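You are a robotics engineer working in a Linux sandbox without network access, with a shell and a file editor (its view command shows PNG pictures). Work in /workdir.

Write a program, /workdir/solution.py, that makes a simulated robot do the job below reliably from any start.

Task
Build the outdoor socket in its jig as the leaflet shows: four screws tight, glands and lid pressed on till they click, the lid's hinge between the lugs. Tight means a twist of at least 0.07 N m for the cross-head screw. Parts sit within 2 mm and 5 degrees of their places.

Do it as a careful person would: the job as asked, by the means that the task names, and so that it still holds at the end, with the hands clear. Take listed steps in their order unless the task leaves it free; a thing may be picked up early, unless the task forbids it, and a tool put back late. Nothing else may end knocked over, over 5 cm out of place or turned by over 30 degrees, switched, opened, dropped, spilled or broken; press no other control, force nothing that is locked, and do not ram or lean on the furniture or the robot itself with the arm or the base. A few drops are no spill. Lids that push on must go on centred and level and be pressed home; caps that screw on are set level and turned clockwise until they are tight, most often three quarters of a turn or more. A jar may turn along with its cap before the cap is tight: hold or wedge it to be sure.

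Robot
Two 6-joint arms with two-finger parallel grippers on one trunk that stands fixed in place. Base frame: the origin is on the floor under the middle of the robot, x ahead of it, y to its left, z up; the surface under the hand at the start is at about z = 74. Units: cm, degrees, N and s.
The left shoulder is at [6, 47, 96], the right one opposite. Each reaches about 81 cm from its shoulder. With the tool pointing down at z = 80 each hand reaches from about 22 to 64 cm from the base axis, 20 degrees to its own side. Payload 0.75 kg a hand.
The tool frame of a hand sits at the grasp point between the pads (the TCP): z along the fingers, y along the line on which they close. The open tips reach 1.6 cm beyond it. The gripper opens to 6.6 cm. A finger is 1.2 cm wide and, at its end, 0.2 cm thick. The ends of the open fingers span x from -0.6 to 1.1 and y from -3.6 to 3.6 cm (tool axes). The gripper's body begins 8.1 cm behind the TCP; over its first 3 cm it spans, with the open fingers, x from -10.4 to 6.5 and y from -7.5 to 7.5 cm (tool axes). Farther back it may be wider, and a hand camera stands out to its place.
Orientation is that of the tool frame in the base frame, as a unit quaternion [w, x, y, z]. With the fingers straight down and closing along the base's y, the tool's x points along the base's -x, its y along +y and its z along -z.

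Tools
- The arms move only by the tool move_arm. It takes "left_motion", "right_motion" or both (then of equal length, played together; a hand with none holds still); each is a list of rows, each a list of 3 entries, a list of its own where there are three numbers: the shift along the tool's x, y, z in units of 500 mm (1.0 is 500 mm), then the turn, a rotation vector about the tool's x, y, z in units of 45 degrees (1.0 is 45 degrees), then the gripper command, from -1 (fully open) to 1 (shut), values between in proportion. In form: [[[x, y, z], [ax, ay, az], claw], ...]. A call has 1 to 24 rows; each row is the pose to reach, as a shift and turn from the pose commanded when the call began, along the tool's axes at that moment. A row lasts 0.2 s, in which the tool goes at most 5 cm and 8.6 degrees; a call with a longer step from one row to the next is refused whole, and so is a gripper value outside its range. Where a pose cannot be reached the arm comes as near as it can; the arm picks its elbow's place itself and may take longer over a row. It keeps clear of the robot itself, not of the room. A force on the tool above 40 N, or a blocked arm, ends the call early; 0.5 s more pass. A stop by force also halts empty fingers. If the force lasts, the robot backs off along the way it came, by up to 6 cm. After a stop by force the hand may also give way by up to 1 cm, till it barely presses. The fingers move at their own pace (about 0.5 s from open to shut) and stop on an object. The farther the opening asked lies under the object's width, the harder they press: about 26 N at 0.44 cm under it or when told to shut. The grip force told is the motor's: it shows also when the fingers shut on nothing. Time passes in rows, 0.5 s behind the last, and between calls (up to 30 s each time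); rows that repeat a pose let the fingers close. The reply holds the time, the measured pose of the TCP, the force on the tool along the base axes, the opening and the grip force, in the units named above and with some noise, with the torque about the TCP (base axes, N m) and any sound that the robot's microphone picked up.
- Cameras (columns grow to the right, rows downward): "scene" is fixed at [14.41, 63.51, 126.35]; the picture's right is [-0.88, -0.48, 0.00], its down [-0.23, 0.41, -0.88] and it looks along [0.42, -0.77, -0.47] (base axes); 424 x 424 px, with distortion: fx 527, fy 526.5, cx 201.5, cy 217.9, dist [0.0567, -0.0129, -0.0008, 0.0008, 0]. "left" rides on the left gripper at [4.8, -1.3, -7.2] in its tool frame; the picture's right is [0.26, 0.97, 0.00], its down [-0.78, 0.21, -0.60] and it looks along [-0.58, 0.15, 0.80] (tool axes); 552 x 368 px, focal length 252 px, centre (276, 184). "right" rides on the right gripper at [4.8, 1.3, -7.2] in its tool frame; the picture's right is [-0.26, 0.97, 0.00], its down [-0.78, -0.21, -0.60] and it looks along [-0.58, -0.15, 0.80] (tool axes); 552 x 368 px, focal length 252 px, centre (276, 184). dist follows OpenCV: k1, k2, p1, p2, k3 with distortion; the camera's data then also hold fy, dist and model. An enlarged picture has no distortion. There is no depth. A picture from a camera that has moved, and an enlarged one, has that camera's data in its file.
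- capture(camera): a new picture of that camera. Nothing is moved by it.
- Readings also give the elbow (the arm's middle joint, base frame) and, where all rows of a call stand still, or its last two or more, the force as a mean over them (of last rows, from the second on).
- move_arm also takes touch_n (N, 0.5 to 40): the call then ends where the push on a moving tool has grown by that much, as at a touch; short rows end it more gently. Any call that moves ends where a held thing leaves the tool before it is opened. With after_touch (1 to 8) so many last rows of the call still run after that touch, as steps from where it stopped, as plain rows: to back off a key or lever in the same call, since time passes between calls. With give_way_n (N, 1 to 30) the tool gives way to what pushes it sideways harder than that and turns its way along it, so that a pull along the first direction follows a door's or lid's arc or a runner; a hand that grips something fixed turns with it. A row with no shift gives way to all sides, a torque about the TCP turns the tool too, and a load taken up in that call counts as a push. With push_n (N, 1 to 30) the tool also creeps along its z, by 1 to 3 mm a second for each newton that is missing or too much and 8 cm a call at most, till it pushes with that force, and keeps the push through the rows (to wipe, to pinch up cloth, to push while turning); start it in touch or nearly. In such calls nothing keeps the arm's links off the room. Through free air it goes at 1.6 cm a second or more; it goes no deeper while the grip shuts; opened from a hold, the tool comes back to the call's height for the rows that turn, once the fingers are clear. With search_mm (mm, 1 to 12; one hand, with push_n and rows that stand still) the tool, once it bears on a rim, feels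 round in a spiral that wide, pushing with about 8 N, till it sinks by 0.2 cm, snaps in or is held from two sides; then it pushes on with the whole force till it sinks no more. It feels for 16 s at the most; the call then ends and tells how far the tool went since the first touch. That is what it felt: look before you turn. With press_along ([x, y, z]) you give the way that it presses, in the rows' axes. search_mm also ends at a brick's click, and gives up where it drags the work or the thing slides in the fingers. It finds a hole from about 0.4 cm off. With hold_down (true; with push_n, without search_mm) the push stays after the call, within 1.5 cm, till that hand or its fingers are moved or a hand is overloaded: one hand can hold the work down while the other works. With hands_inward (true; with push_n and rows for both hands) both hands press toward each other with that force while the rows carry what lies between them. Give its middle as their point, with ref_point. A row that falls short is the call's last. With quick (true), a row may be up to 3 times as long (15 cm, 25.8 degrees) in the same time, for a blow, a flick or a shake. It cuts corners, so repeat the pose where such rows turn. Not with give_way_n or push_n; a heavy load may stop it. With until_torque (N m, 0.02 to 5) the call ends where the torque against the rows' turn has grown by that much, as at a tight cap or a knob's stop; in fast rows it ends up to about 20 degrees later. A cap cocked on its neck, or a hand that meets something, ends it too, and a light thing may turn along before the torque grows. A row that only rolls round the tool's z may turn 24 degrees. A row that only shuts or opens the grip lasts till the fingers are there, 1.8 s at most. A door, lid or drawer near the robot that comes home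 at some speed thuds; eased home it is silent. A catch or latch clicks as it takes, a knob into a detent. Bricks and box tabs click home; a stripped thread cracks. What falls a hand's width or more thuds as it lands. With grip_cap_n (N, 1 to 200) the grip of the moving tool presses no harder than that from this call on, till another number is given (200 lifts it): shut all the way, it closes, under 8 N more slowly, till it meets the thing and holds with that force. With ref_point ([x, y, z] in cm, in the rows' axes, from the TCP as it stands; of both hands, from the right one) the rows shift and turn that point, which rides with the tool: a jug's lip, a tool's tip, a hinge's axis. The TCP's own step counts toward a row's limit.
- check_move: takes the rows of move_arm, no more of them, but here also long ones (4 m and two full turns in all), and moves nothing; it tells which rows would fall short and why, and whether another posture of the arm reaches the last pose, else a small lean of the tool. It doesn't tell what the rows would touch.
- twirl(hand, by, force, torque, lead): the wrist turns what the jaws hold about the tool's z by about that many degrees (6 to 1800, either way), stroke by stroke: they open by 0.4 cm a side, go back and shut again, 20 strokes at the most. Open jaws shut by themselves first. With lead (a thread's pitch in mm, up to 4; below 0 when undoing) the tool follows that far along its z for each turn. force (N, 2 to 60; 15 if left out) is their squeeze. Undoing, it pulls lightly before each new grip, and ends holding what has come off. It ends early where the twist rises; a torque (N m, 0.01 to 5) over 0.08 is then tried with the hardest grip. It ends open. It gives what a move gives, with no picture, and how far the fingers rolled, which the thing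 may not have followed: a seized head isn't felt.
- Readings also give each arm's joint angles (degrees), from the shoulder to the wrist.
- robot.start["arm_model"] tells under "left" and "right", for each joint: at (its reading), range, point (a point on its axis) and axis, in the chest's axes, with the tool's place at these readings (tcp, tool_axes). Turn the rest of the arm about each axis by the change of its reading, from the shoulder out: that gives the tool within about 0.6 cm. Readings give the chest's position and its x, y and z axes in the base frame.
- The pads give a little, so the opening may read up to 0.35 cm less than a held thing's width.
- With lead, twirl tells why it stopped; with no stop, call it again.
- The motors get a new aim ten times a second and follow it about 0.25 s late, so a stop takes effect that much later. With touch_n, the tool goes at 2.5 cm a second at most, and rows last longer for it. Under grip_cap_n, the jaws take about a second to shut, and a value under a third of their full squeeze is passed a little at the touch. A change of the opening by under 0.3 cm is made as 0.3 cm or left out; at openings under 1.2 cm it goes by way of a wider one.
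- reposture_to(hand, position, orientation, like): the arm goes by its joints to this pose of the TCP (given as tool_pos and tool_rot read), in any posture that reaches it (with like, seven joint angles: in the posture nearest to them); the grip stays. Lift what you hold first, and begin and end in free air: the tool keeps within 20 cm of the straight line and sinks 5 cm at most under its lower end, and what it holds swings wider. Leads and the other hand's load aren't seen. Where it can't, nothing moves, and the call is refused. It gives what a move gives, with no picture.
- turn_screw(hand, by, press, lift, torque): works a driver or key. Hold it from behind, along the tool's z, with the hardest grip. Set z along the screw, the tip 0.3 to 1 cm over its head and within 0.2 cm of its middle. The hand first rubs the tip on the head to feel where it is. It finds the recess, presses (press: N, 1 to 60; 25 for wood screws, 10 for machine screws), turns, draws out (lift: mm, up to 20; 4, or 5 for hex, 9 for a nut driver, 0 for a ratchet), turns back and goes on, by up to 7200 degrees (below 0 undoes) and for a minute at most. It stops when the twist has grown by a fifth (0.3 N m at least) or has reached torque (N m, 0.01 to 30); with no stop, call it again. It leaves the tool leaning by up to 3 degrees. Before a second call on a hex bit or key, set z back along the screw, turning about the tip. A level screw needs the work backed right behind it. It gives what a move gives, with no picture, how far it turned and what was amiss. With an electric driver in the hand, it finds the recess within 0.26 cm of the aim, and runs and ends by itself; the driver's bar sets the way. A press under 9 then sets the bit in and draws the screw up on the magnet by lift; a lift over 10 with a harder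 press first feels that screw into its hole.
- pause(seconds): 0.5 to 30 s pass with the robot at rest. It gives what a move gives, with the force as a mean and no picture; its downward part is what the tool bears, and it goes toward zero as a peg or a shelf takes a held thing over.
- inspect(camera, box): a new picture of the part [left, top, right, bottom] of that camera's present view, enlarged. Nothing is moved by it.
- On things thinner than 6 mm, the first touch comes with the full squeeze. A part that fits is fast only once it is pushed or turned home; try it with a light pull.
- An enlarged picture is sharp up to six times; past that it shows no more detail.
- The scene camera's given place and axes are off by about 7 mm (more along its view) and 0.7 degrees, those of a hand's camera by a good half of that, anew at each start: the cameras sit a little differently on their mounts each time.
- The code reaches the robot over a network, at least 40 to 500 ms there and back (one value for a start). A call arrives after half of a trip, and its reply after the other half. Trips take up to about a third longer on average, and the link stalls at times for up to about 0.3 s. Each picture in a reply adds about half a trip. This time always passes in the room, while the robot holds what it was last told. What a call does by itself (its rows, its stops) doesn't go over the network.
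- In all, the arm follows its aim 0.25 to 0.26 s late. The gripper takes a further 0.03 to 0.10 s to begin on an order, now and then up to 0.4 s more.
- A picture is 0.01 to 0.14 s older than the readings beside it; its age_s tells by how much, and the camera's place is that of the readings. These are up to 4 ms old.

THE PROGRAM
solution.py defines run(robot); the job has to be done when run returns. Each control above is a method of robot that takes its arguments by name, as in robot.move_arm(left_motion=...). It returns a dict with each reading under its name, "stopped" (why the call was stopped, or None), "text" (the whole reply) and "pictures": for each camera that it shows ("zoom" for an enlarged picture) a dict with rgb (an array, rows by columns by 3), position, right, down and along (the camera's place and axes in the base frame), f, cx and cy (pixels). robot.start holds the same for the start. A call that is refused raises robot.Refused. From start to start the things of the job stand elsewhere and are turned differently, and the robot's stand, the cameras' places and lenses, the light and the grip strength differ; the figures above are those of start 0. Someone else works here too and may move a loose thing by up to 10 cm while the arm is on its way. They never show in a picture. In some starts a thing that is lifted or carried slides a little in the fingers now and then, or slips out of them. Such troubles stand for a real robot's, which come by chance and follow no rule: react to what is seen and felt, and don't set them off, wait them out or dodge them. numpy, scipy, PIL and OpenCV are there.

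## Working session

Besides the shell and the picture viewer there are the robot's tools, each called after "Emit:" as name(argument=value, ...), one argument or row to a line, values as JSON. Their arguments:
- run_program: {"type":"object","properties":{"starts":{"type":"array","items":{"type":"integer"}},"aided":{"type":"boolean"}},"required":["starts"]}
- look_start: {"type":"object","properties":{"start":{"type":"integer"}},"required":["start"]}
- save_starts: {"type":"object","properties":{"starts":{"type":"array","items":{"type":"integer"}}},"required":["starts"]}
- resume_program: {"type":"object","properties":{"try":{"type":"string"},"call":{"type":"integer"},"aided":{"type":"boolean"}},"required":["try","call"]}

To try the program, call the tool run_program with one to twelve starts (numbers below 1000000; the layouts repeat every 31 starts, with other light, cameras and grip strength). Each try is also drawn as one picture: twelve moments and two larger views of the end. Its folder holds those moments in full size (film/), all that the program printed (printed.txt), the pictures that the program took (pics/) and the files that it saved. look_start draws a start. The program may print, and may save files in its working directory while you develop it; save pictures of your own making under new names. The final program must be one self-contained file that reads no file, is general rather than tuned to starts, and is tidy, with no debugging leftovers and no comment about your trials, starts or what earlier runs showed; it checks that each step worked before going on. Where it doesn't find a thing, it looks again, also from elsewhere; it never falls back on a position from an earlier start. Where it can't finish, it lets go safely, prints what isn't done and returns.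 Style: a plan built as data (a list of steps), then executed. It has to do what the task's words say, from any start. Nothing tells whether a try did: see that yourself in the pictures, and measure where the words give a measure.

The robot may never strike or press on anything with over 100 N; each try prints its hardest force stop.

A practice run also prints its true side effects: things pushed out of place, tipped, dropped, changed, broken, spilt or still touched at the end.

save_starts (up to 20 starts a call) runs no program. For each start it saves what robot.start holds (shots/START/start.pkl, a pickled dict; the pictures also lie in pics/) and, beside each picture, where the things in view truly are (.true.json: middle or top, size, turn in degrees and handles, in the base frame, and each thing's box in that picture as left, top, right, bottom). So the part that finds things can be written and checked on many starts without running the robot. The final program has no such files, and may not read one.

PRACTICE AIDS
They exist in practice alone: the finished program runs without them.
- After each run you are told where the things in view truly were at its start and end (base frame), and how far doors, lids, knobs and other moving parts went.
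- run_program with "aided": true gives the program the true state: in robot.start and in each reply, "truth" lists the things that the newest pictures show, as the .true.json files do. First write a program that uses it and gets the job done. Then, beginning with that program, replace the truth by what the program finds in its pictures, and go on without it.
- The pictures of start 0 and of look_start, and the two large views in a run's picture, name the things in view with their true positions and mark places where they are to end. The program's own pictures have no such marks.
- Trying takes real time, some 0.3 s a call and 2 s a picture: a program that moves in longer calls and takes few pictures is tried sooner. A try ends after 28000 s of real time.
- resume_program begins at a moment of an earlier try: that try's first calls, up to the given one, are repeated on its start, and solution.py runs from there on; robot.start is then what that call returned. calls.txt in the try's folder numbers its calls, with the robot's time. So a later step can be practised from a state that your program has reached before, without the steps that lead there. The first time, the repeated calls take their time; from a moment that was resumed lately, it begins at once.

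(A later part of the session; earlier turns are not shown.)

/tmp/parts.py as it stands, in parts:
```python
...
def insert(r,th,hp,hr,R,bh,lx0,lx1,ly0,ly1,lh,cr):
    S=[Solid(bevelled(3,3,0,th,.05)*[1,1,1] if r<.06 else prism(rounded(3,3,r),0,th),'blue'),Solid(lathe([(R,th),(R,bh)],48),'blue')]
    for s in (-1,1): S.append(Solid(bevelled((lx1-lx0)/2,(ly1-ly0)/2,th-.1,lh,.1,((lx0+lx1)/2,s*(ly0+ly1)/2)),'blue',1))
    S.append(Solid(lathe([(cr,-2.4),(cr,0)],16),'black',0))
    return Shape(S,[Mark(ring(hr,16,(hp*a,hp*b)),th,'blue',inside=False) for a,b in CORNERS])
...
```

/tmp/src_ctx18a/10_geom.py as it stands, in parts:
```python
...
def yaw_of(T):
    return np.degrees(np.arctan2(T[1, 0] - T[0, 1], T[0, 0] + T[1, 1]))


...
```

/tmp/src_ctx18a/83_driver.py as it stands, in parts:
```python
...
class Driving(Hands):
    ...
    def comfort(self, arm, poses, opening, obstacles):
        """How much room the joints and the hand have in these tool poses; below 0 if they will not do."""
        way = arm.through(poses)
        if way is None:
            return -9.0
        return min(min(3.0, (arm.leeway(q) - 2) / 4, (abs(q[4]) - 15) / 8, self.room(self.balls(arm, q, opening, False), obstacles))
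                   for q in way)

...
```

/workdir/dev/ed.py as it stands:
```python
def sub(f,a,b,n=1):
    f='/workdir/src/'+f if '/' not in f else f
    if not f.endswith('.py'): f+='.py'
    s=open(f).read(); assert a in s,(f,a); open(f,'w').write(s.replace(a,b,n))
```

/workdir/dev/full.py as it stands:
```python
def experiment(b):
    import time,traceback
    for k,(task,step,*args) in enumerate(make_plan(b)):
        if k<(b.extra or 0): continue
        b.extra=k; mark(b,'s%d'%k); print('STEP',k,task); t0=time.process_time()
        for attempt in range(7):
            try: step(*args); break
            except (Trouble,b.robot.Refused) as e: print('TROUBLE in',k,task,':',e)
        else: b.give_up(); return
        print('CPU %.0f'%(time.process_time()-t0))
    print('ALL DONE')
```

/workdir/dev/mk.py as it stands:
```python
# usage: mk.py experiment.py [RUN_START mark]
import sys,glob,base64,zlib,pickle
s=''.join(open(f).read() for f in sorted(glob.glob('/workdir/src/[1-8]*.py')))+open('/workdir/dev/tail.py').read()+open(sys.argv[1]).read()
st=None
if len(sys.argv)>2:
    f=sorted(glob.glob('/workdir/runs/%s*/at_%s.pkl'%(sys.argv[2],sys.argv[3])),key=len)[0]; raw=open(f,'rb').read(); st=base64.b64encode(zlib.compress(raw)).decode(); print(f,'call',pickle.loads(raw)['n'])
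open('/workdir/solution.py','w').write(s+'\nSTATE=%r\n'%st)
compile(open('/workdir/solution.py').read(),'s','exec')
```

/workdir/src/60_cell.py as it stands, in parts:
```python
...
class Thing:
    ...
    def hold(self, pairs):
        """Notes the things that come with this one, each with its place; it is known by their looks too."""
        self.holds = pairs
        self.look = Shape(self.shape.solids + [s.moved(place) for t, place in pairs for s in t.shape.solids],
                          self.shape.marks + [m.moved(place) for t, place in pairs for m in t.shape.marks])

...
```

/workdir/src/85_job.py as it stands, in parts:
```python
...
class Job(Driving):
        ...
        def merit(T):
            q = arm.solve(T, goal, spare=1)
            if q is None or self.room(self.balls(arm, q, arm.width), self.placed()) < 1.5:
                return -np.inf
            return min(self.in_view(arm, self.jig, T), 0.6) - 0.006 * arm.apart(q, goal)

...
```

Emit:
run_program(
  starts=[1,4,9,14,20,25],
  aided=true,
)

```text
start 1: the program ran to its end; ended at 60 s after 45 calls; force stops 0; side effects: none; picture: runs/069_start1/film.png
truly, at the start (base frame, cm): large socket box middle [36.8, 33.6, 76.5], turned 61.0 degrees; terminal strip middle [36.1, 18.6, 74.7], turned -125.0 degrees; large gasket middle [44.0, 22.9, 75.4], turned -123.0 degrees; large socket insert middle [40.9, 9.6, 76.2], turned 102.0 degrees; large cable gland middle [43.3, -19.4, 75.5], turned 63.0 degrees; large cable gland middle [40.0, -25.7, 75.5], turned 63.0 degrees; cross-head screw middle [40.4, -15.8, 75.2], turned 63.0 degrees; cross-head screw middle [38.7, -19.0, 75.2], turned 63.0 degrees; cross-head screw middle [37.1, -22.2, 75.2], turned 63.0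 degrees; cross-head screw middle [35.4, -25.4, 75.2], turned 63.0 degrees; large socket lid middle [57.5, 22.8, 74.6], turned 52.0 degrees; screw stand middle [39.8, -21.7, 74.6], turned -117.0 degrees; electric cross screwdriver middle [60.3, -21.0, 89.9], turned -93.0 degrees; way bar (green end pushed in: it drives in; red: o middle [59.9, -21.0, 84.8], slid to 0.5 (shut -0.5, open 0.5); cross screwdriver middle [60.0, -29.3, 84.1], turned -93.0 degrees; electric cross screwdriver shaft middle [60.4, -21.0, 79.5], turned to -0.0 degrees (shut 0.0, open 360.0)
truly, at the end (base frame, cm): large socket box middle [36.8, 33.6, 76.5], turned 61.0 degrees; terminal strip middle [36.1, 18.6, 74.7], turned -125.0 degrees; large gasket middle [44.0, 22.9, 75.4], turned -123.0 degrees; large socket insert middle [40.9, 9.6, 76.2], turned 102.0 degrees; large cable gland middle [43.3, -19.4, 75.5], turned 63.0 degrees; large cable gland middle [40.0, -25.7, 75.5], turned 63.0 degrees; cross-head screw middle [40.4, -15.8, 75.2], turned 63.0 degrees; cross-head screw middle [38.7, -19.0, 75.2], turned 63.0 degrees; cross-head screw middle [37.1, -22.2, 75.2], turned 63.0 degrees; cross-head screw middle [35.4, -25.4, 75.2], turned 63.0 degrees; large socket lid middle [57.5, 22.8, 74.6], turned 52.0 degrees; electric cross screwdriver middle [60.3, -21.0, 89.9], turned -93.0 degrees; cross screwdriver middle [60.0, -29.3, 84.1], turned -93.0 degrees; screw stand middle [39.8, -21.7, 74.6], turned -117.0 degrees; way bar (green end pushed in: it drives in; red: o middle [59.9, -21.0, 84.8], slid to 0.5 (shut -0.5, open 0.5); gasket rest middle [44.0, 22.9, 74.6], turned -123.0 degrees
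truly, parts that move: way bar (green end pushed in: it drives in; red: o slides from -5 (shut) to 5 (open) mm: 5 at the start, 5 to 5 on the way, 5 at the end; electric cross screwdriver shaft turns from 0 (shut) to 360 (open) degrees: -0 at the start, -0 to -0 on the way, -0 at the end
TROUBLE could not get hold of the lid

start 4: the program ran to its end; ended at 378 s after 237 calls; force stops 0; side effects: none; picture: runs/069_start4/film.png
truly, at the start (base frame, cm): large socket box middle [52.3, 10.6, 76.5], turned -3.0 degrees; terminal strip middle [60.8, 14.6, 74.7], turned 46.0 degrees; large gasket middle [44.7, 27.9, 75.4], turned -123.0 degrees; large socket insert middle [27.0, 1.4, 76.2], turned -141.0 degrees; large cable gland middle [50.2, -25.2, 75.5], turned 99.0 degrees; large cable gland middle [51.3, -32.3, 75.5], turned 99.0 degrees; large socket lid middle [56.2, 23.9, 74.6], turned -90.0 degrees; gasket rest middle [44.7, 27.9, 74.6], turned -123.0 degrees; electric cross screwdriver middle [59.7, -19.4, 89.9], turned -88.0 degrees; way bar (green end pushed in: it drives in; red: o middle [59.3, -19.4, 84.8], slid to 0.5 (shut -0.5, open 0.5); cross screwdriver middle [60.1, -27.7, 84.1], turned -88.0 degrees; spring clip middle [45.4, 43.4, 77.7], turned -90.0 degrees; screw stand middle [48.8, -29.2, 74.6], turned -81.0 degrees; electric cross screwdriver shaft middle [59.8, -19.4, 79.5], turned to -0.0 degrees (shut 0.0, open 360.0); tool block middle [60.0, -23.6, 77.5], turned -88.0 degrees
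truly, at the end (base frame, cm): large socket box middle [52.3, 10.6, 76.5], turned -3.0 degrees; terminal strip middle [60.8, 14.6, 74.7], turned 46.0 degrees; large gasket middle [44.7, 27.9, 75.4], turned -123.0 degrees; large socket insert middle [27.0, 1.4, 76.2], turned -141.0 degrees; large cable gland middle [50.2, -25.2, 75.5], turned 99.0 degrees; large cable gland middle [51.3, -32.3, 75.5], turned 99.0 degrees; large socket lid middle [31.7, -9.4, 74.6], turned 45.0 degrees; screw stand middle [48.8, -29.2, 74.6], turned -81.0 degrees; way bar (green end pushed in: it drives in; red: o middle [59.3, -19.4, 84.8], slid to 0.5 (shut -0.5, open 0.5); electric cross screwdriver shaft middle [59.8, -19.4, 79.5], turned to -0.0 degrees (shut 0.0, open 360.0); tool block middle [60.0, -23.6, 77.5], turned -88.0 degrees; electric cross screwdriver middle [59.7, -19.4, 89.9], turned -88.0 degrees; cross screwdriver middle [60.1, -27.7, 84.1], turned -88.0 degrees; spring clip middle [45.4, 43.4, 77.7], turned -90.0 degrees; gasket rest middle [44.7, 27.9, 74.6], turned -123.0 degrees; spring clip middle [45.4, 47.8, 77.7], turned -90.0 degrees
truly, parts that move: way bar (green end pushed in: it drives in; red: o slides from -5 (shut) to 5 (open) mm: 5 at the start, 5 to 5 on the way, 5 at the end; electric cross screwdriver shaft turns from 0 (shut) to 360 (open) degrees: -0 at the start, -0 to -0 on the way, -0 at the end
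ALL DONE

start 9: the program ran to its end; ended at 66 s after 44 calls; force stops 0; side effects: none; picture: runs/069_start9/film.png
truly, at the start (base frame, cm): large socket box middle [41.6, 6.7, 76.5], turned -118.0 degrees; terminal strip middle [46.5, 25.5, 74.7], turned -41.0 degrees; large gasket middle [55.6, 13.3, 75.4], turned -114.0 degrees; large socket insert middle [34.9, -15.0, 76.2], turned 78.0 degrees; large cable gland middle [43.4, -31.7, 75.5], turned 57.0 degrees; large cable gland middle [39.5, -37.7, 75.5], turned 57.0 degrees; cross-head screw middle [40.9, -27.8, 75.2], turned 57.0 degrees; cross-head screw middle [38.9, -30.9, 75.2], turned 57.0 degrees; cross-head screw middle [37.0, -33.9, 75.2], turned 57.0 degrees; cross-head screw middle [35.0, -36.9, 75.2], turned 57.0 degrees; large socket lid middle [59.2, -4.6, 74.6], turned 54.0 degrees; electric cross screwdriver middle [57.5, -32.9, 89.9], turned -88.0 degrees; way bar (green end pushed in: it drives in; red: o middle [57.0, -32.9, 84.8], slid to 0.5 (shut -0.5, open 0.5); screw stand middle [39.7, -33.6, 74.6], turned -123.0 degrees; cross screwdriver middle [57.8, -41.2, 84.1], turned -88.0 degrees; gasket rest middle [55.6, 13.3, 74.6], turned -114.0 degrees
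truly, at the end (base frame, cm): large socket box middle [41.6, 6.7, 76.5], turned -118.0 degrees; terminal strip middle [46.5, 25.5, 74.7], turned -41.0 degrees; large gasket middle [55.6, 13.3, 75.4], turned -114.0 degrees; large socket insert middle [34.9, -15.0, 76.2], turned 78.0 degrees; large cable gland middle [43.4, -31.7, 75.5], turned 57.0 degrees; large cable gland middle [39.5, -37.7, 75.5], turned 57.0 degrees; cross-head screw middle [40.9, -27.8, 75.2], turned 57.0 degrees; cross-head screw middle [38.9, -30.9, 75.2], turned 57.0 degrees; cross-head screw middle [37.0, -33.9, 75.2], turned 57.0 degrees; cross-head screw middle [35.0, -36.9, 75.2], turned 57.0 degrees; large socket lid middle [59.2, -4.6, 74.6], turned 54.0 degrees; electric cross screwdriver middle [57.5, -32.9, 89.9], turned -88.0 degrees; way bar (green end pushed in: it drives in; red: o middle [57.0, -32.9, 84.8], slid to 0.5 (shut -0.5, open 0.5); screw stand middle [39.7, -33.6, 74.6], turned -123.0 degrees; cross screwdriver middle [57.8, -41.2, 84.1], turned -88.0 degrees; electric cross screwdriver shaft middle [57.5, -32.9, 79.5], turned to -0.0 degrees (shut 0.0, open 360.0)
truly, parts that move: way bar (green end pushed in: it drives in; red: o slides from -5 (shut) to 5 (open) mm: 5 at the start, 5 to 5 on the way, 5 at the end; electric cross screwdriver shaft turns from 0 (shut) to 360 (open) degrees: -0 at the start, -0 to -0 on the way, -0 at the end
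TROUBLE could not get hold of the lid

start 14: the program ran to its end; ended at 309 s after 181 calls; force stops 0; side effects: none; picture: runs/069_start14/film.png
truly, at the start (base frame, cm): large socket box middle [37.6, 3.3, 76.5], turned 36.0 degrees; terminal strip middle [58.9, 5.9, 74.7], turned -68.0 degrees; large gasket middle [46.7, 27.1, 75.4], turned -81.0 degrees; large socket insert middle [39.5, 16.9, 76.2], turned 11.0 degrees; large cable gland middle [41.5, -18.2, 75.5], turned 64.0 degrees; large cable gland middle [38.3, -24.6, 75.5], turned 64.0 degrees; large socket lid middle [56.8, 17.2, 74.6], turned -67.0 degrees; gasket rest middle [46.7, 27.1, 74.6], turned -81.0 degrees; screw stand middle [38.0, -20.6, 74.6], turned -116.0 degrees; electric cross screwdriver middle [62.0, -20.3, 89.9], turned -89.0 degrees; spring clip middle [45.4, 43.4, 77.7], turned -90.0 degrees; way bar (green end pushed in: it drives in; red: o middle [61.5, -20.3, 84.8], slid to 0.5 (shut -0.5, open 0.5); spring clip middle [45.4, 47.8, 77.7], turned -90.0 degrees; cross screwdriver middle [62.3, -28.6, 84.1], turned -89.0 degrees
truly, at the end (base frame, cm): large socket box middle [37.6, 3.3, 76.5], turned 36.0 degrees; terminal strip middle [58.9, 5.9, 74.7], turned -68.0 degrees; large gasket middle [46.7, 27.1, 75.4], turned -81.0 degrees; large socket insert middle [39.5, 16.9, 76.2], turned 11.0 degrees; large cable gland middle [41.5, -18.2, 75.5], turned 64.0 degrees; large cable gland middle [38.3, -24.6, 75.5], turned 64.0 degrees; cross-head screw middle [36.9, -17.9, 75.2], turned 64.0 degrees; large socket lid middle [29.5, -3.0, 74.6], turned 0.0 degrees; screw stand middle [38.0, -20.6, 74.6], turned -116.0 degrees; gasket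 rest middle [46.7, 27.1, 74.6], turned -81.0 degrees; spring clip middle [45.4, 43.4, 77.7], turned -90.0 degrees; way bar (green end pushed in: it drives in; red: o middle [61.5, -20.3, 84.8], slid to 0.5 (shut -0.5, open 0.5); spring clip middle [45.4, 47.8, 77.7], turned -90.0 degrees; electric cross screwdriver middle [62.0, -20.3, 89.9], turned -89.0 degrees; tool block middle [62.2, -24.5, 77.5], turned -89.0 degrees; pillar thumb nut middle [45.4, 52.2, 76.7], turned 90.0 degrees
truly, parts that move: way bar (green end pushed in: it drives in; red: o slides from -5 (shut) to 5 (open) mm: 5 at the start, 5 to 5 on the way, 5 at the end; electric cross screwdriver shaft turns from 0 (shut) to 360 (open) degrees: -0 at the start, -0 to -0 on the way, -0 at the end
ALL DONE

start 20: the program ran to its end; ended at 345 s after 202 calls; force stops 0; side effects: none; picture: runs/069_start20/film.png
truly, at the start (base frame, cm): large socket box middle [45.0, 11.1, 76.5], turned -150.0 degrees; terminal strip middle [51.6, -14.2, 74.7], turned 73.0 degrees; large gasket middle [43.1, 26.4, 75.4], turned -70.0 degrees; large socket insert middle [55.5, 6.8, 76.2], turned 149.0 degrees; large cable gland middle [37.7, -15.7, 75.5], turned 89.0 degrees; large cable gland middle [37.5, -22.9, 75.5], turned 89.0 degrees; cross-head screw middle [33.6, -13.7, 75.2], turned 89.0 degrees; cross-head screw middle [33.5, -17.3, 75.2], turned 89.0 degrees; cross-head screw middle [33.4, -20.9, 75.2], turned 89.0 degrees; cross-head screw middle [33.3, -24.5, 75.2], turned 89.0 degrees; large socket lid middle [55.0, 16.7, 74.6], turned 153.0 degrees; screw stand middle [35.6, -19.3, 74.6], turned -91.0 degrees; gasket rest middle [43.1, 26.4, 74.6], turned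 -70.0 degrees; electric cross screwdriver middle [60.8, -23.6, 89.9], turned -90.0 degrees; way bar (green end pushed in: it drives in; red: o middle [60.3, -23.6, 84.8], slid to 0.5 (shut -0.5, open 0.5)
truly, at the end (base frame, cm): large socket box middle [45.0, 11.1, 76.5], turned -150.0 degrees; terminal strip middle [51.6, -14.2, 74.7], turned 73.0 degrees; large gasket middle [43.1, 26.4, 75.4], turned -70.0 degrees; large socket insert middle [55.5, 6.8, 76.2], turned 149.0 degrees; large cable gland middle [37.7, -15.7, 75.5], turned 89.0 degrees; large cable gland middle [37.5, -22.9, 75.5], turned 89.0 degrees; cross-head screw middle [33.6, -13.7, 75.2], turned 89.0 degrees; cross-head screw middle [33.5, -17.3, 75.2], turned 89.0 degrees; cross-head screw middle [33.4, -20.9, 75.2], turned 89.0 degrees; cross-head screw middle [33.3, -24.5, 75.2], turned 89.0 degrees; large socket lid middle [29.1, 3.2, 74.6], turned 1.0 degrees; screw stand middle [35.6, -19.3, 74.6], turned -91.0 degrees; gasket rest middle [43.1, 26.4, 74.6], turned -70.0 degrees; spring clip middle [45.4, 43.4, 77.7], turned -90.0 degrees; spring clip middle [45.4, 47.8, 77.7], turned -90.0 degrees; pillar thumb nut middle [45.4, 52.2, 76.7], turned 90.0 degrees
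truly, parts that move: way bar (green end pushed in: it drives in; red: o slides from -5 (shut) to 5 (open) mm: 5 at the start, 5 to 5 on the way, 5 at the end
ALL DONE

start 25: the program ran to its end; ended at 67 s after 46 calls; force stops 0; side effects: none; picture: runs/069_start25/film.png
truly, at the start (base frame, cm): large socket box middle [51.8, 8.9, 76.5], turned -174.0 degrees; terminal strip middle [60.3, 31.5, 74.7], turned 93.0 degrees; large gasket middle [44.5, 21.1, 75.4], turned -106.0 degrees; large socket insert middle [41.5, -3.8, 76.2], turned -93.0 degrees; large cable gland middle [49.1, -19.0, 75.5], turned 74.0 degrees; large cable gland middle [47.0, -26.0, 75.5], turned 74.0 degrees; cross-head screw middle [45.5, -16.1, 75.2], turned 74.0 degrees; cross-head screw middle [44.5, -19.6, 75.2], turned 74.0 degrees; cross-head screw middle [43.5, -23.0, 75.2], turned 74.0 degrees; cross-head screw middle [42.5, -26.5, 75.2], turned 74.0 degrees; large socket lid middle [63.4, 8.3, 74.6], turned 158.0 degrees; screw stand middle [46.1, -22.0, 74.6], turned -106.0 degrees; electric cross screwdriver middle [62.5, -26.0, 89.9], turned -91.0 degrees; way bar (green end pushed in: it drives in; red: o middle [62.0, -26.0, 84.8], slid to 0.5 (shut -0.5, open 0.5); cross screwdriver middle [62.5, -34.3, 84.1], turned -91.0 degrees; electric cross screwdriver shaft middle [62.6, -26.0, 79.5], turned to -0.0 degrees (shut 0.0, open 360.0)
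truly, at the end (base frame, cm): large socket box middle [51.8, 8.9, 76.5], turned -174.0 degrees; terminal strip middle [60.3, 31.5, 74.7], turned 93.0 degrees; large gasket middle [44.5, 21.1, 75.4], turned -106.0 degrees; large socket insert middle [41.5, -3.8, 76.2], turned -93.0 degrees; large cable gland middle [49.1, -19.0, 75.5], turned 74.0 degrees; large cable gland middle [47.0, -26.0, 75.5], turned 74.0 degrees; cross-head screw middle [45.5, -16.1, 75.2], turned 74.0 degrees; cross-head screw middle [44.5, -19.6, 75.2], turned 74.0 degrees; cross-head screw middle [43.5, -23.0, 75.2], turned 74.0 degrees; cross-head screw middle [42.5, -26.5, 75.2], turned 74.0 degrees; large socket lid middle [63.4, 8.3, 74.6], turned 158.0 degrees; electric cross screwdriver middle [62.5, -26.0, 89.9], turned -91.0 degrees; cross screwdriver middle [62.5, -34.3, 84.1], turned -91.0 degrees; way bar (green end pushed in: it drives in; red: o middle [62.0, -26.0, 84.8], slid to 0.5 (shut -0.5, open 0.5); screw stand middle [46.1, -22.0, 74.6], turned -106.0 degrees; gasket rest middle [44.5, 21.1, 74.6], turned -106.0 degrees
truly, parts that move: way bar (green end pushed in: it drives in; red: o slides from -5 (shut) to 5 (open) mm: 5 at the start, 5 to 5 on the way, 5 at the end; electric cross screwdriver shaft turns from 0 (shut) to 360 (open) degrees: -0 at the start, -0 to -0 on the way, -0 at the end
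TROUBLE could not get hold of the lid
```

```bash
cd /workdir; for s in 4 14 20; do echo == $s; awk '/^STEP 3 /,0' runs/069_start$s/dev.txt | grep "plan\|pick\|TROUBLE\|HOLDS\|lid.*middle\|STOP" | cut -c1-170; done
```

```text
== 4
[112] plan ('lid', (False,), 'left', 0, array([-0. ,  0. ,  0.7]), 'n', array([34.98, 11.99]), 180, array([ 0.01,  0.01, -1.  ]), False)
[127] pick (True, 5.22, array([-0.08, -0.01, -0.14, -0.38,  0.32, -0.37]))
[141] plan ('lid', (False,), 'left', 44, array([ 0.4, -0. ,  0.7]), 'F', array([35.27, 12.46]), -120, array([-0.46, -0.79, -0.4 ]), False)
[159] pick (True, 5.22, array([-0.17,  0.01,  0.09,  4.58,  2.34, -0.06]))
[180] plan ('lid', (False,), 'left', 0, array([-0.  , -0.  ,  0.35]), 'F', array([34.99, -2.98]), 105, array([-0., -0., -1.]), False)
[194] pick (True, 5.18, array([-0.01,  0.  ,  0.02,  0.87,  0.37,  1.16]))
[208] plan ('lid', (False,), 'right', 22, array([0.  , 0.  , 0.35]), 'F', array([50.66, -4.35]), 0, array([ 0.37, -0.  , -0.93]), True)
[223] pick (True, 5.22, array([-0.01,  0.03, -0.02, -0.97,  1.14, -0.18]))
HOLDS right 22 223
== 14
[81] plan ('lid', (False,), 'left', 44, array([-0.4 ,  0.  ,  0.65]), 'F', array([29.  , 17.45]), -90, array([ 0.  ,  0.9 , -0.43]), False)
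[98] pick (True, 5.22, array([-0.15,  0.01, -0.19,  1.43, -1.09,  0.06]))
[121] plan ('lid', (False,), 'left', 0, array([0.  , 0.  , 0.35]), 'F', array([28.99, -2.98]), 105, array([-0., -0., -1.]), False)
[138] pick (True, 5.19, array([ 0.05, -0.01,  0.15, -0.47, -0.52, -0.69]))
[151] plan ('lid', (False,), 'right', 22, array([-0.  ,  0.  ,  0.35]), 'F', array([50.36, -4.87]), 0, array([ 0.37,  0.  , -0.93]), True)
[166] pick (True, 5.22, array([ 0.02,  0.02,  0.01, -1.38,  0.73,  0.25]))
HOLDS right 22 166
== 20
[98] plan ('lid', (False,), 'right', 44, array([-0.4 , -0.  ,  0.65]), 'F', array([29.  ,  8.45]), -90, array([-0.01,  0.9 , -0.43]), False)
[104] pick (False, 6.6, None)
[104] plan ('lid', (False,), 'right', 44, array([0.4 , 0.  , 0.69]), 'F', array([29.  ,  8.47]), 90, array([-0.01,  0.9 , -0.43]), False)
[121] pick (True, 5.2, array([-0.24,  0.01, -0.09,  1.26, -1.2 ,  0.52]))
[146] plan ('lid', (False,), 'left', 0, array([0.  , 0.  , 0.35]), 'F', array([29.  ,  3.02]), 90, array([ 0.,  0., -1.]), False)
[159] pick (True, 5.16, array([-0.03,  0.02,  0.06,  1.41,  0.39,  1.23]))
[175] plan ('lid', (False,), 'right', 22, array([-0.  , -0.  ,  0.35]), 'F', array([50.57, -5.03]), 0, array([ 0.37,  0.  , -0.93]), True)
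[188] pick (True, 5.22, array([-0.03,  0.02,  0.11, -1.56,  0.81, -0.18]))
HOLDS right 22 188
```

```bash
cd /workdir; grep -n "electric\|tool block\|^STEP" runs/067_start182/dev.txt | grep -v "reach 0\.[0-9] " | cut -c1-150 | head -40; cat dev/tail.py | head -70
```

```text
2:STEP 0 see how the cameras sit
8:STEP 1 find the jig and see how the arms read
19:STEP 2 find the parts and the driver
24:  [34 p12] r sees electric driver 0.77 n483 reach 1.0 d [-0.31  0.01 -0.06] [0.3 0.9 0.2]
42:STEP 3 set the box into the jig
90:STEP 4 lay the terminal strip into its pocket
96:  [98 p32] r sees electric driver 0.94 n282 reach 2.1 d [ 0.19 -0.32 -0.16] [-0.4 -0.8  1.7]
143:  [186 p58] r sees hole in the tool block 1.00 n14 reach 1.7 d [0.16 0.23 0.07] [ 0. -0. -0.]
145:  [190 p60] r sees hole in the tool block 0.95 n83 reach 1.7 d [ 0.2   0.22 -0.03] [0.  0.1 0. ]
243:  [308 p87] r sees electric driver 0.64 n287 reach 1.5 d [-0.2  -0.43 -0.19] [-0.5  0.8 -0.5]
266:STEP 5 press in the right gland
268:  [337 p98] r sees hole in the tool block 0.96 n61 reach 1.6 d [0.29 0.31 0.13] [-0.   0.1  0. ]
344:STEP 6 press in the left gland
410:STEP 7 lay the gasket on the box
483:STEP 8 set the insert on the gasket
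536:STEP 9 stand screw 1 in its hole
575:STEP 10 stand screw 2 in its hole
650:STEP 11 stand screw 3 in its hole
700:STEP 12 stand screw 4 in its hole
744:STEP 13 drive screw 1 tight
746:  [856 p237] r sees electric driver 0.74 n289 reach 1.5 d [0.26 0.07 0.09] [ 0.2 -0.2 -2. ]
750:  [863 p238] r sees electric driver 0.93 n234 reach 1.5 d [0.05 0.03 0.06] [ 0.6  0.  -2.2]
779:STEP 14 drive screw 4 tight
798:STEP 15 drive screw 2 tight
818:STEP 16 drive screw 3 tight
838:STEP 17 put the driver back
840:  [965 p267] r sees hole in the tool block 0.95 n70 reach 1.6 d [ 0.09 -0.07  0.06] [-0. -0. -0.]
874:STEP 18 press the lid on

# ================================================================ DEV
import pickle, base64, zlib
np.set_printoptions(suppress=True, linewidth=200, precision=2)
import builtins
_out = open('dev.txt', 'w')
def print(*a, **k):
    builtins.print(*a, **k, file=_out, flush=True)
    if str(a[0]).startswith(('TROUBLE', 'ALL DONE', 'CRASH')): builtins.print(*a)
class Counted:
    def __init__(s, robot, n=0):
        s._r, s.n, s.pics, s.truth, s.clock = robot, n, 0, None, 0
        s.start = robot.start
    def __getattr__(s, k):
        f = getattr(s._r, k)
        if k == 'Refused': return f
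        def g(**a):
            s.n += 1
            r = f(**a)
            if k == 'inspect': s.pics += 1
            s.truth = r.get('truth', s.truth); s.clock = r.get('clock', s.clock)
            if k == 'check_move' and 'short' in r['text']: print('  [%d] CHECK' % s.n, r['text'][:400])
            if 'out of reach' in r['text']: print('  [%d] SHORT' % s.n, [l for l in r['text'].split('\n') if 'out of reach' in l])
            if r.get('stopped'): print('  [%d] STOPPED' % s.n, r['stopped'])
            for l in r['text'].split('\n'):
                if any(w in l.lower() for w in ('sound', 'snap', 'click', 'thud', 'crack', 'heard', 'microphone')): print('  [%d] ' % s.n, l[:200])
            return r
        return g
LOG = []
_match = Eyes.match
def _m(self, arm, pic, thing, guesses, reach, prior):
    fit = _match(self, arm, pic, thing, guesses, reach, prior)
    if pic.f > arm.lens.f * 1.001 or len(guesses) < 4:
        W = arm.T @ arm.camera @ fit.T; g = min(guesses, key=lambda g: norm(rotvec(inv(g) @ W)))
        print('  [%d p%d] %s sees %s %.2f n%d reach %.1f d' % (self.robot.n, self.robot.pics, arm.side[0], thing.name, fit.score, fit.count, reach), (W - g)[:3, 3], rotvec(W @ inv(g)).round(1))
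        names = {id(t.shape): t.name for t in self.things}
        LOG.append(dict(n=self.robot.n, p=self.robot.pics, side=arm.side, name=thing.name, holds=[(h.name, T) for h, T in thing.holds], T=fit.T, score=fit.score, guesses=guesses, reach=reach, prior=prior,
                        others=[(names.get(id(s), round(arm.width, 2)), T) for s, T in self.around(arm, thing, guesses[0])],
                        cam=arm.T @ arm.camera, camera=arm.camera, q=arm.q, truth=self.robot.truth, errors=arm.errors.copy(), P=arm.covariance, info=fit.info, count=fit.count, evidence=fit.evidence))
    return fit
Eyes.match = _m
def traced(cls, name, show):
    f = getattr(cls, name)
    def g(self, *a, **k):
        r = f(self, *a, **k); print('[%d] %s' % (self.robot.n, name), show(self, r, *a, **k)); return r
    setattr(cls, name, g)
traced(Driving, 'clearing', lambda s, r, a, p: (p.T[:3, 3], r))
traced(Hands, 'plan', lambda s, r, p, *a: r and (p.name, a[:1], r[0].side, r[1].lean, apply(r[1].T, TIP), 'F' if r[1].flipped else 'n', r[2][:2, 3], round(yaw_of(r[2])), (r[2] @ r[1].T)[:3, 2], r[3]))
traced(Hands, 'pick', lambda s, r, arm, p, g: (r, arm.width, None if not r else untwist(g.T @ arm.grip)))
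traced(Arm, 'jaws', lambda s, r, o, *a: (o, s.width))
traced(Arm, 'settle', lambda s, r, T, *a, **k: (s.off(T), rotvec(s.T @ inv(T))))
SET = []
_follow = Arm.follow
def _f(self, path, learn=0.6, rest=1, **o):
    sag, q0 = self.sag.copy(), self.q
    r = _follow(self, path, learn, rest, **o)
    if learn != 0.6: SET.append(dict(n=self.robot.n, side=self.side, path=path[-5:], q0=q0, q=self.q, sag=sag, way=self.way, off=self.off(self.tool(path[-1])), held=self.held and self.held.name))
    return r
Arm.follow = _f
def dump(b):
    idx = lambda t: None if t is None else b.things.index(t)
    return dict(n=b.robot.n, pics=b.robot.pics, start={k: v for k, v in b.robot.start.items()},
                arms=[{k: (idx(v) if k == 'held' else v) for k, v in a.__dict__.items() if k not in ('robot', 'lens')} for a in b.arms],
                things=[dict({k: v for k, v in t.__dict__.items() if k in ('T', 'fixed', 'height', 'done', 'fallen', 'last_seen', 'askew', 'losses')}, holds=[(idx(h), T) for h, T in t.holds]) for t in b.things],
                extra=getattr(b, 'extra', None), at_block=getattr(b, 'at_block', None))
def mark(b, name):
    d = dump(b); st = d['start'] = {k: v for k, v in d['start'].items() if k != 'truth'}
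    st['pictures'] = {k: {kk: (vv[:1, :1] * 0 if kk == 'rgb' else vv) for kk, vv in v.items()} for k, v in st['pictures'].items()}
    pickle.dump(d, open('at_%s.pkl' % name, 'wb')); print('MARK', name, 'call', b.robot.n, 'clock', b.robot.clock)
def begin(cls, robot, state):
```

```bash
cd /workdir; export OMP_NUM_THREADS=1 OPENBLAS_NUM_THREADS=1; sed -i 's/at_block/home/g' dev/tail.py; grep -n "home" dev/tail.py | cut -c1-200; cat > /tmp/p.py <<'E'
import sys; sys.path.insert(0,'/workdir/dev')
from ed import sub
sub('83_driver','''so that its camera sees the bit."""

''','''so that its camera sees the bit."""

    home = None      # the heading with which the driver first stood in its block

''')
sub('83_driver','''        grip = max(ways, key=lambda grip: merit(arm, grip))
        driver.hold([])
''','''        grip = max(ways, key=lambda grip: merit(arm, grip))
        driver.hold([])
        if self.home is None:
            self.home = yaw_of(driver.T)
''')
sub('83_driver','''            return T, self.comfort(arm, poses, arm.width, obstacles) - abs(heading - np.median(headings)) / 400 - abs(tilt) / 100
''','''            skew = 1.5 * ((heading - np.median(headings)) / np.ptp(headings)) ** 2 + abs(tilt) / 100
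            return T, self.comfort(arm, poses, arm.width, obstacles) - skew
''')
sub('85_job','yaw_of(self.block.T) + np.arange(-15, 16, 3)','self.home + np.arange(-15, 16, 3)')
E
python3 /tmp/p.py; python3 dev/mk.py dev/full.py
```

```text
65:                extra=getattr(b, 'extra', None), home=getattr(b, 'home', None))
76:    b = cls(r); b.extra = d['extra']; b.home = d.get('home')
```

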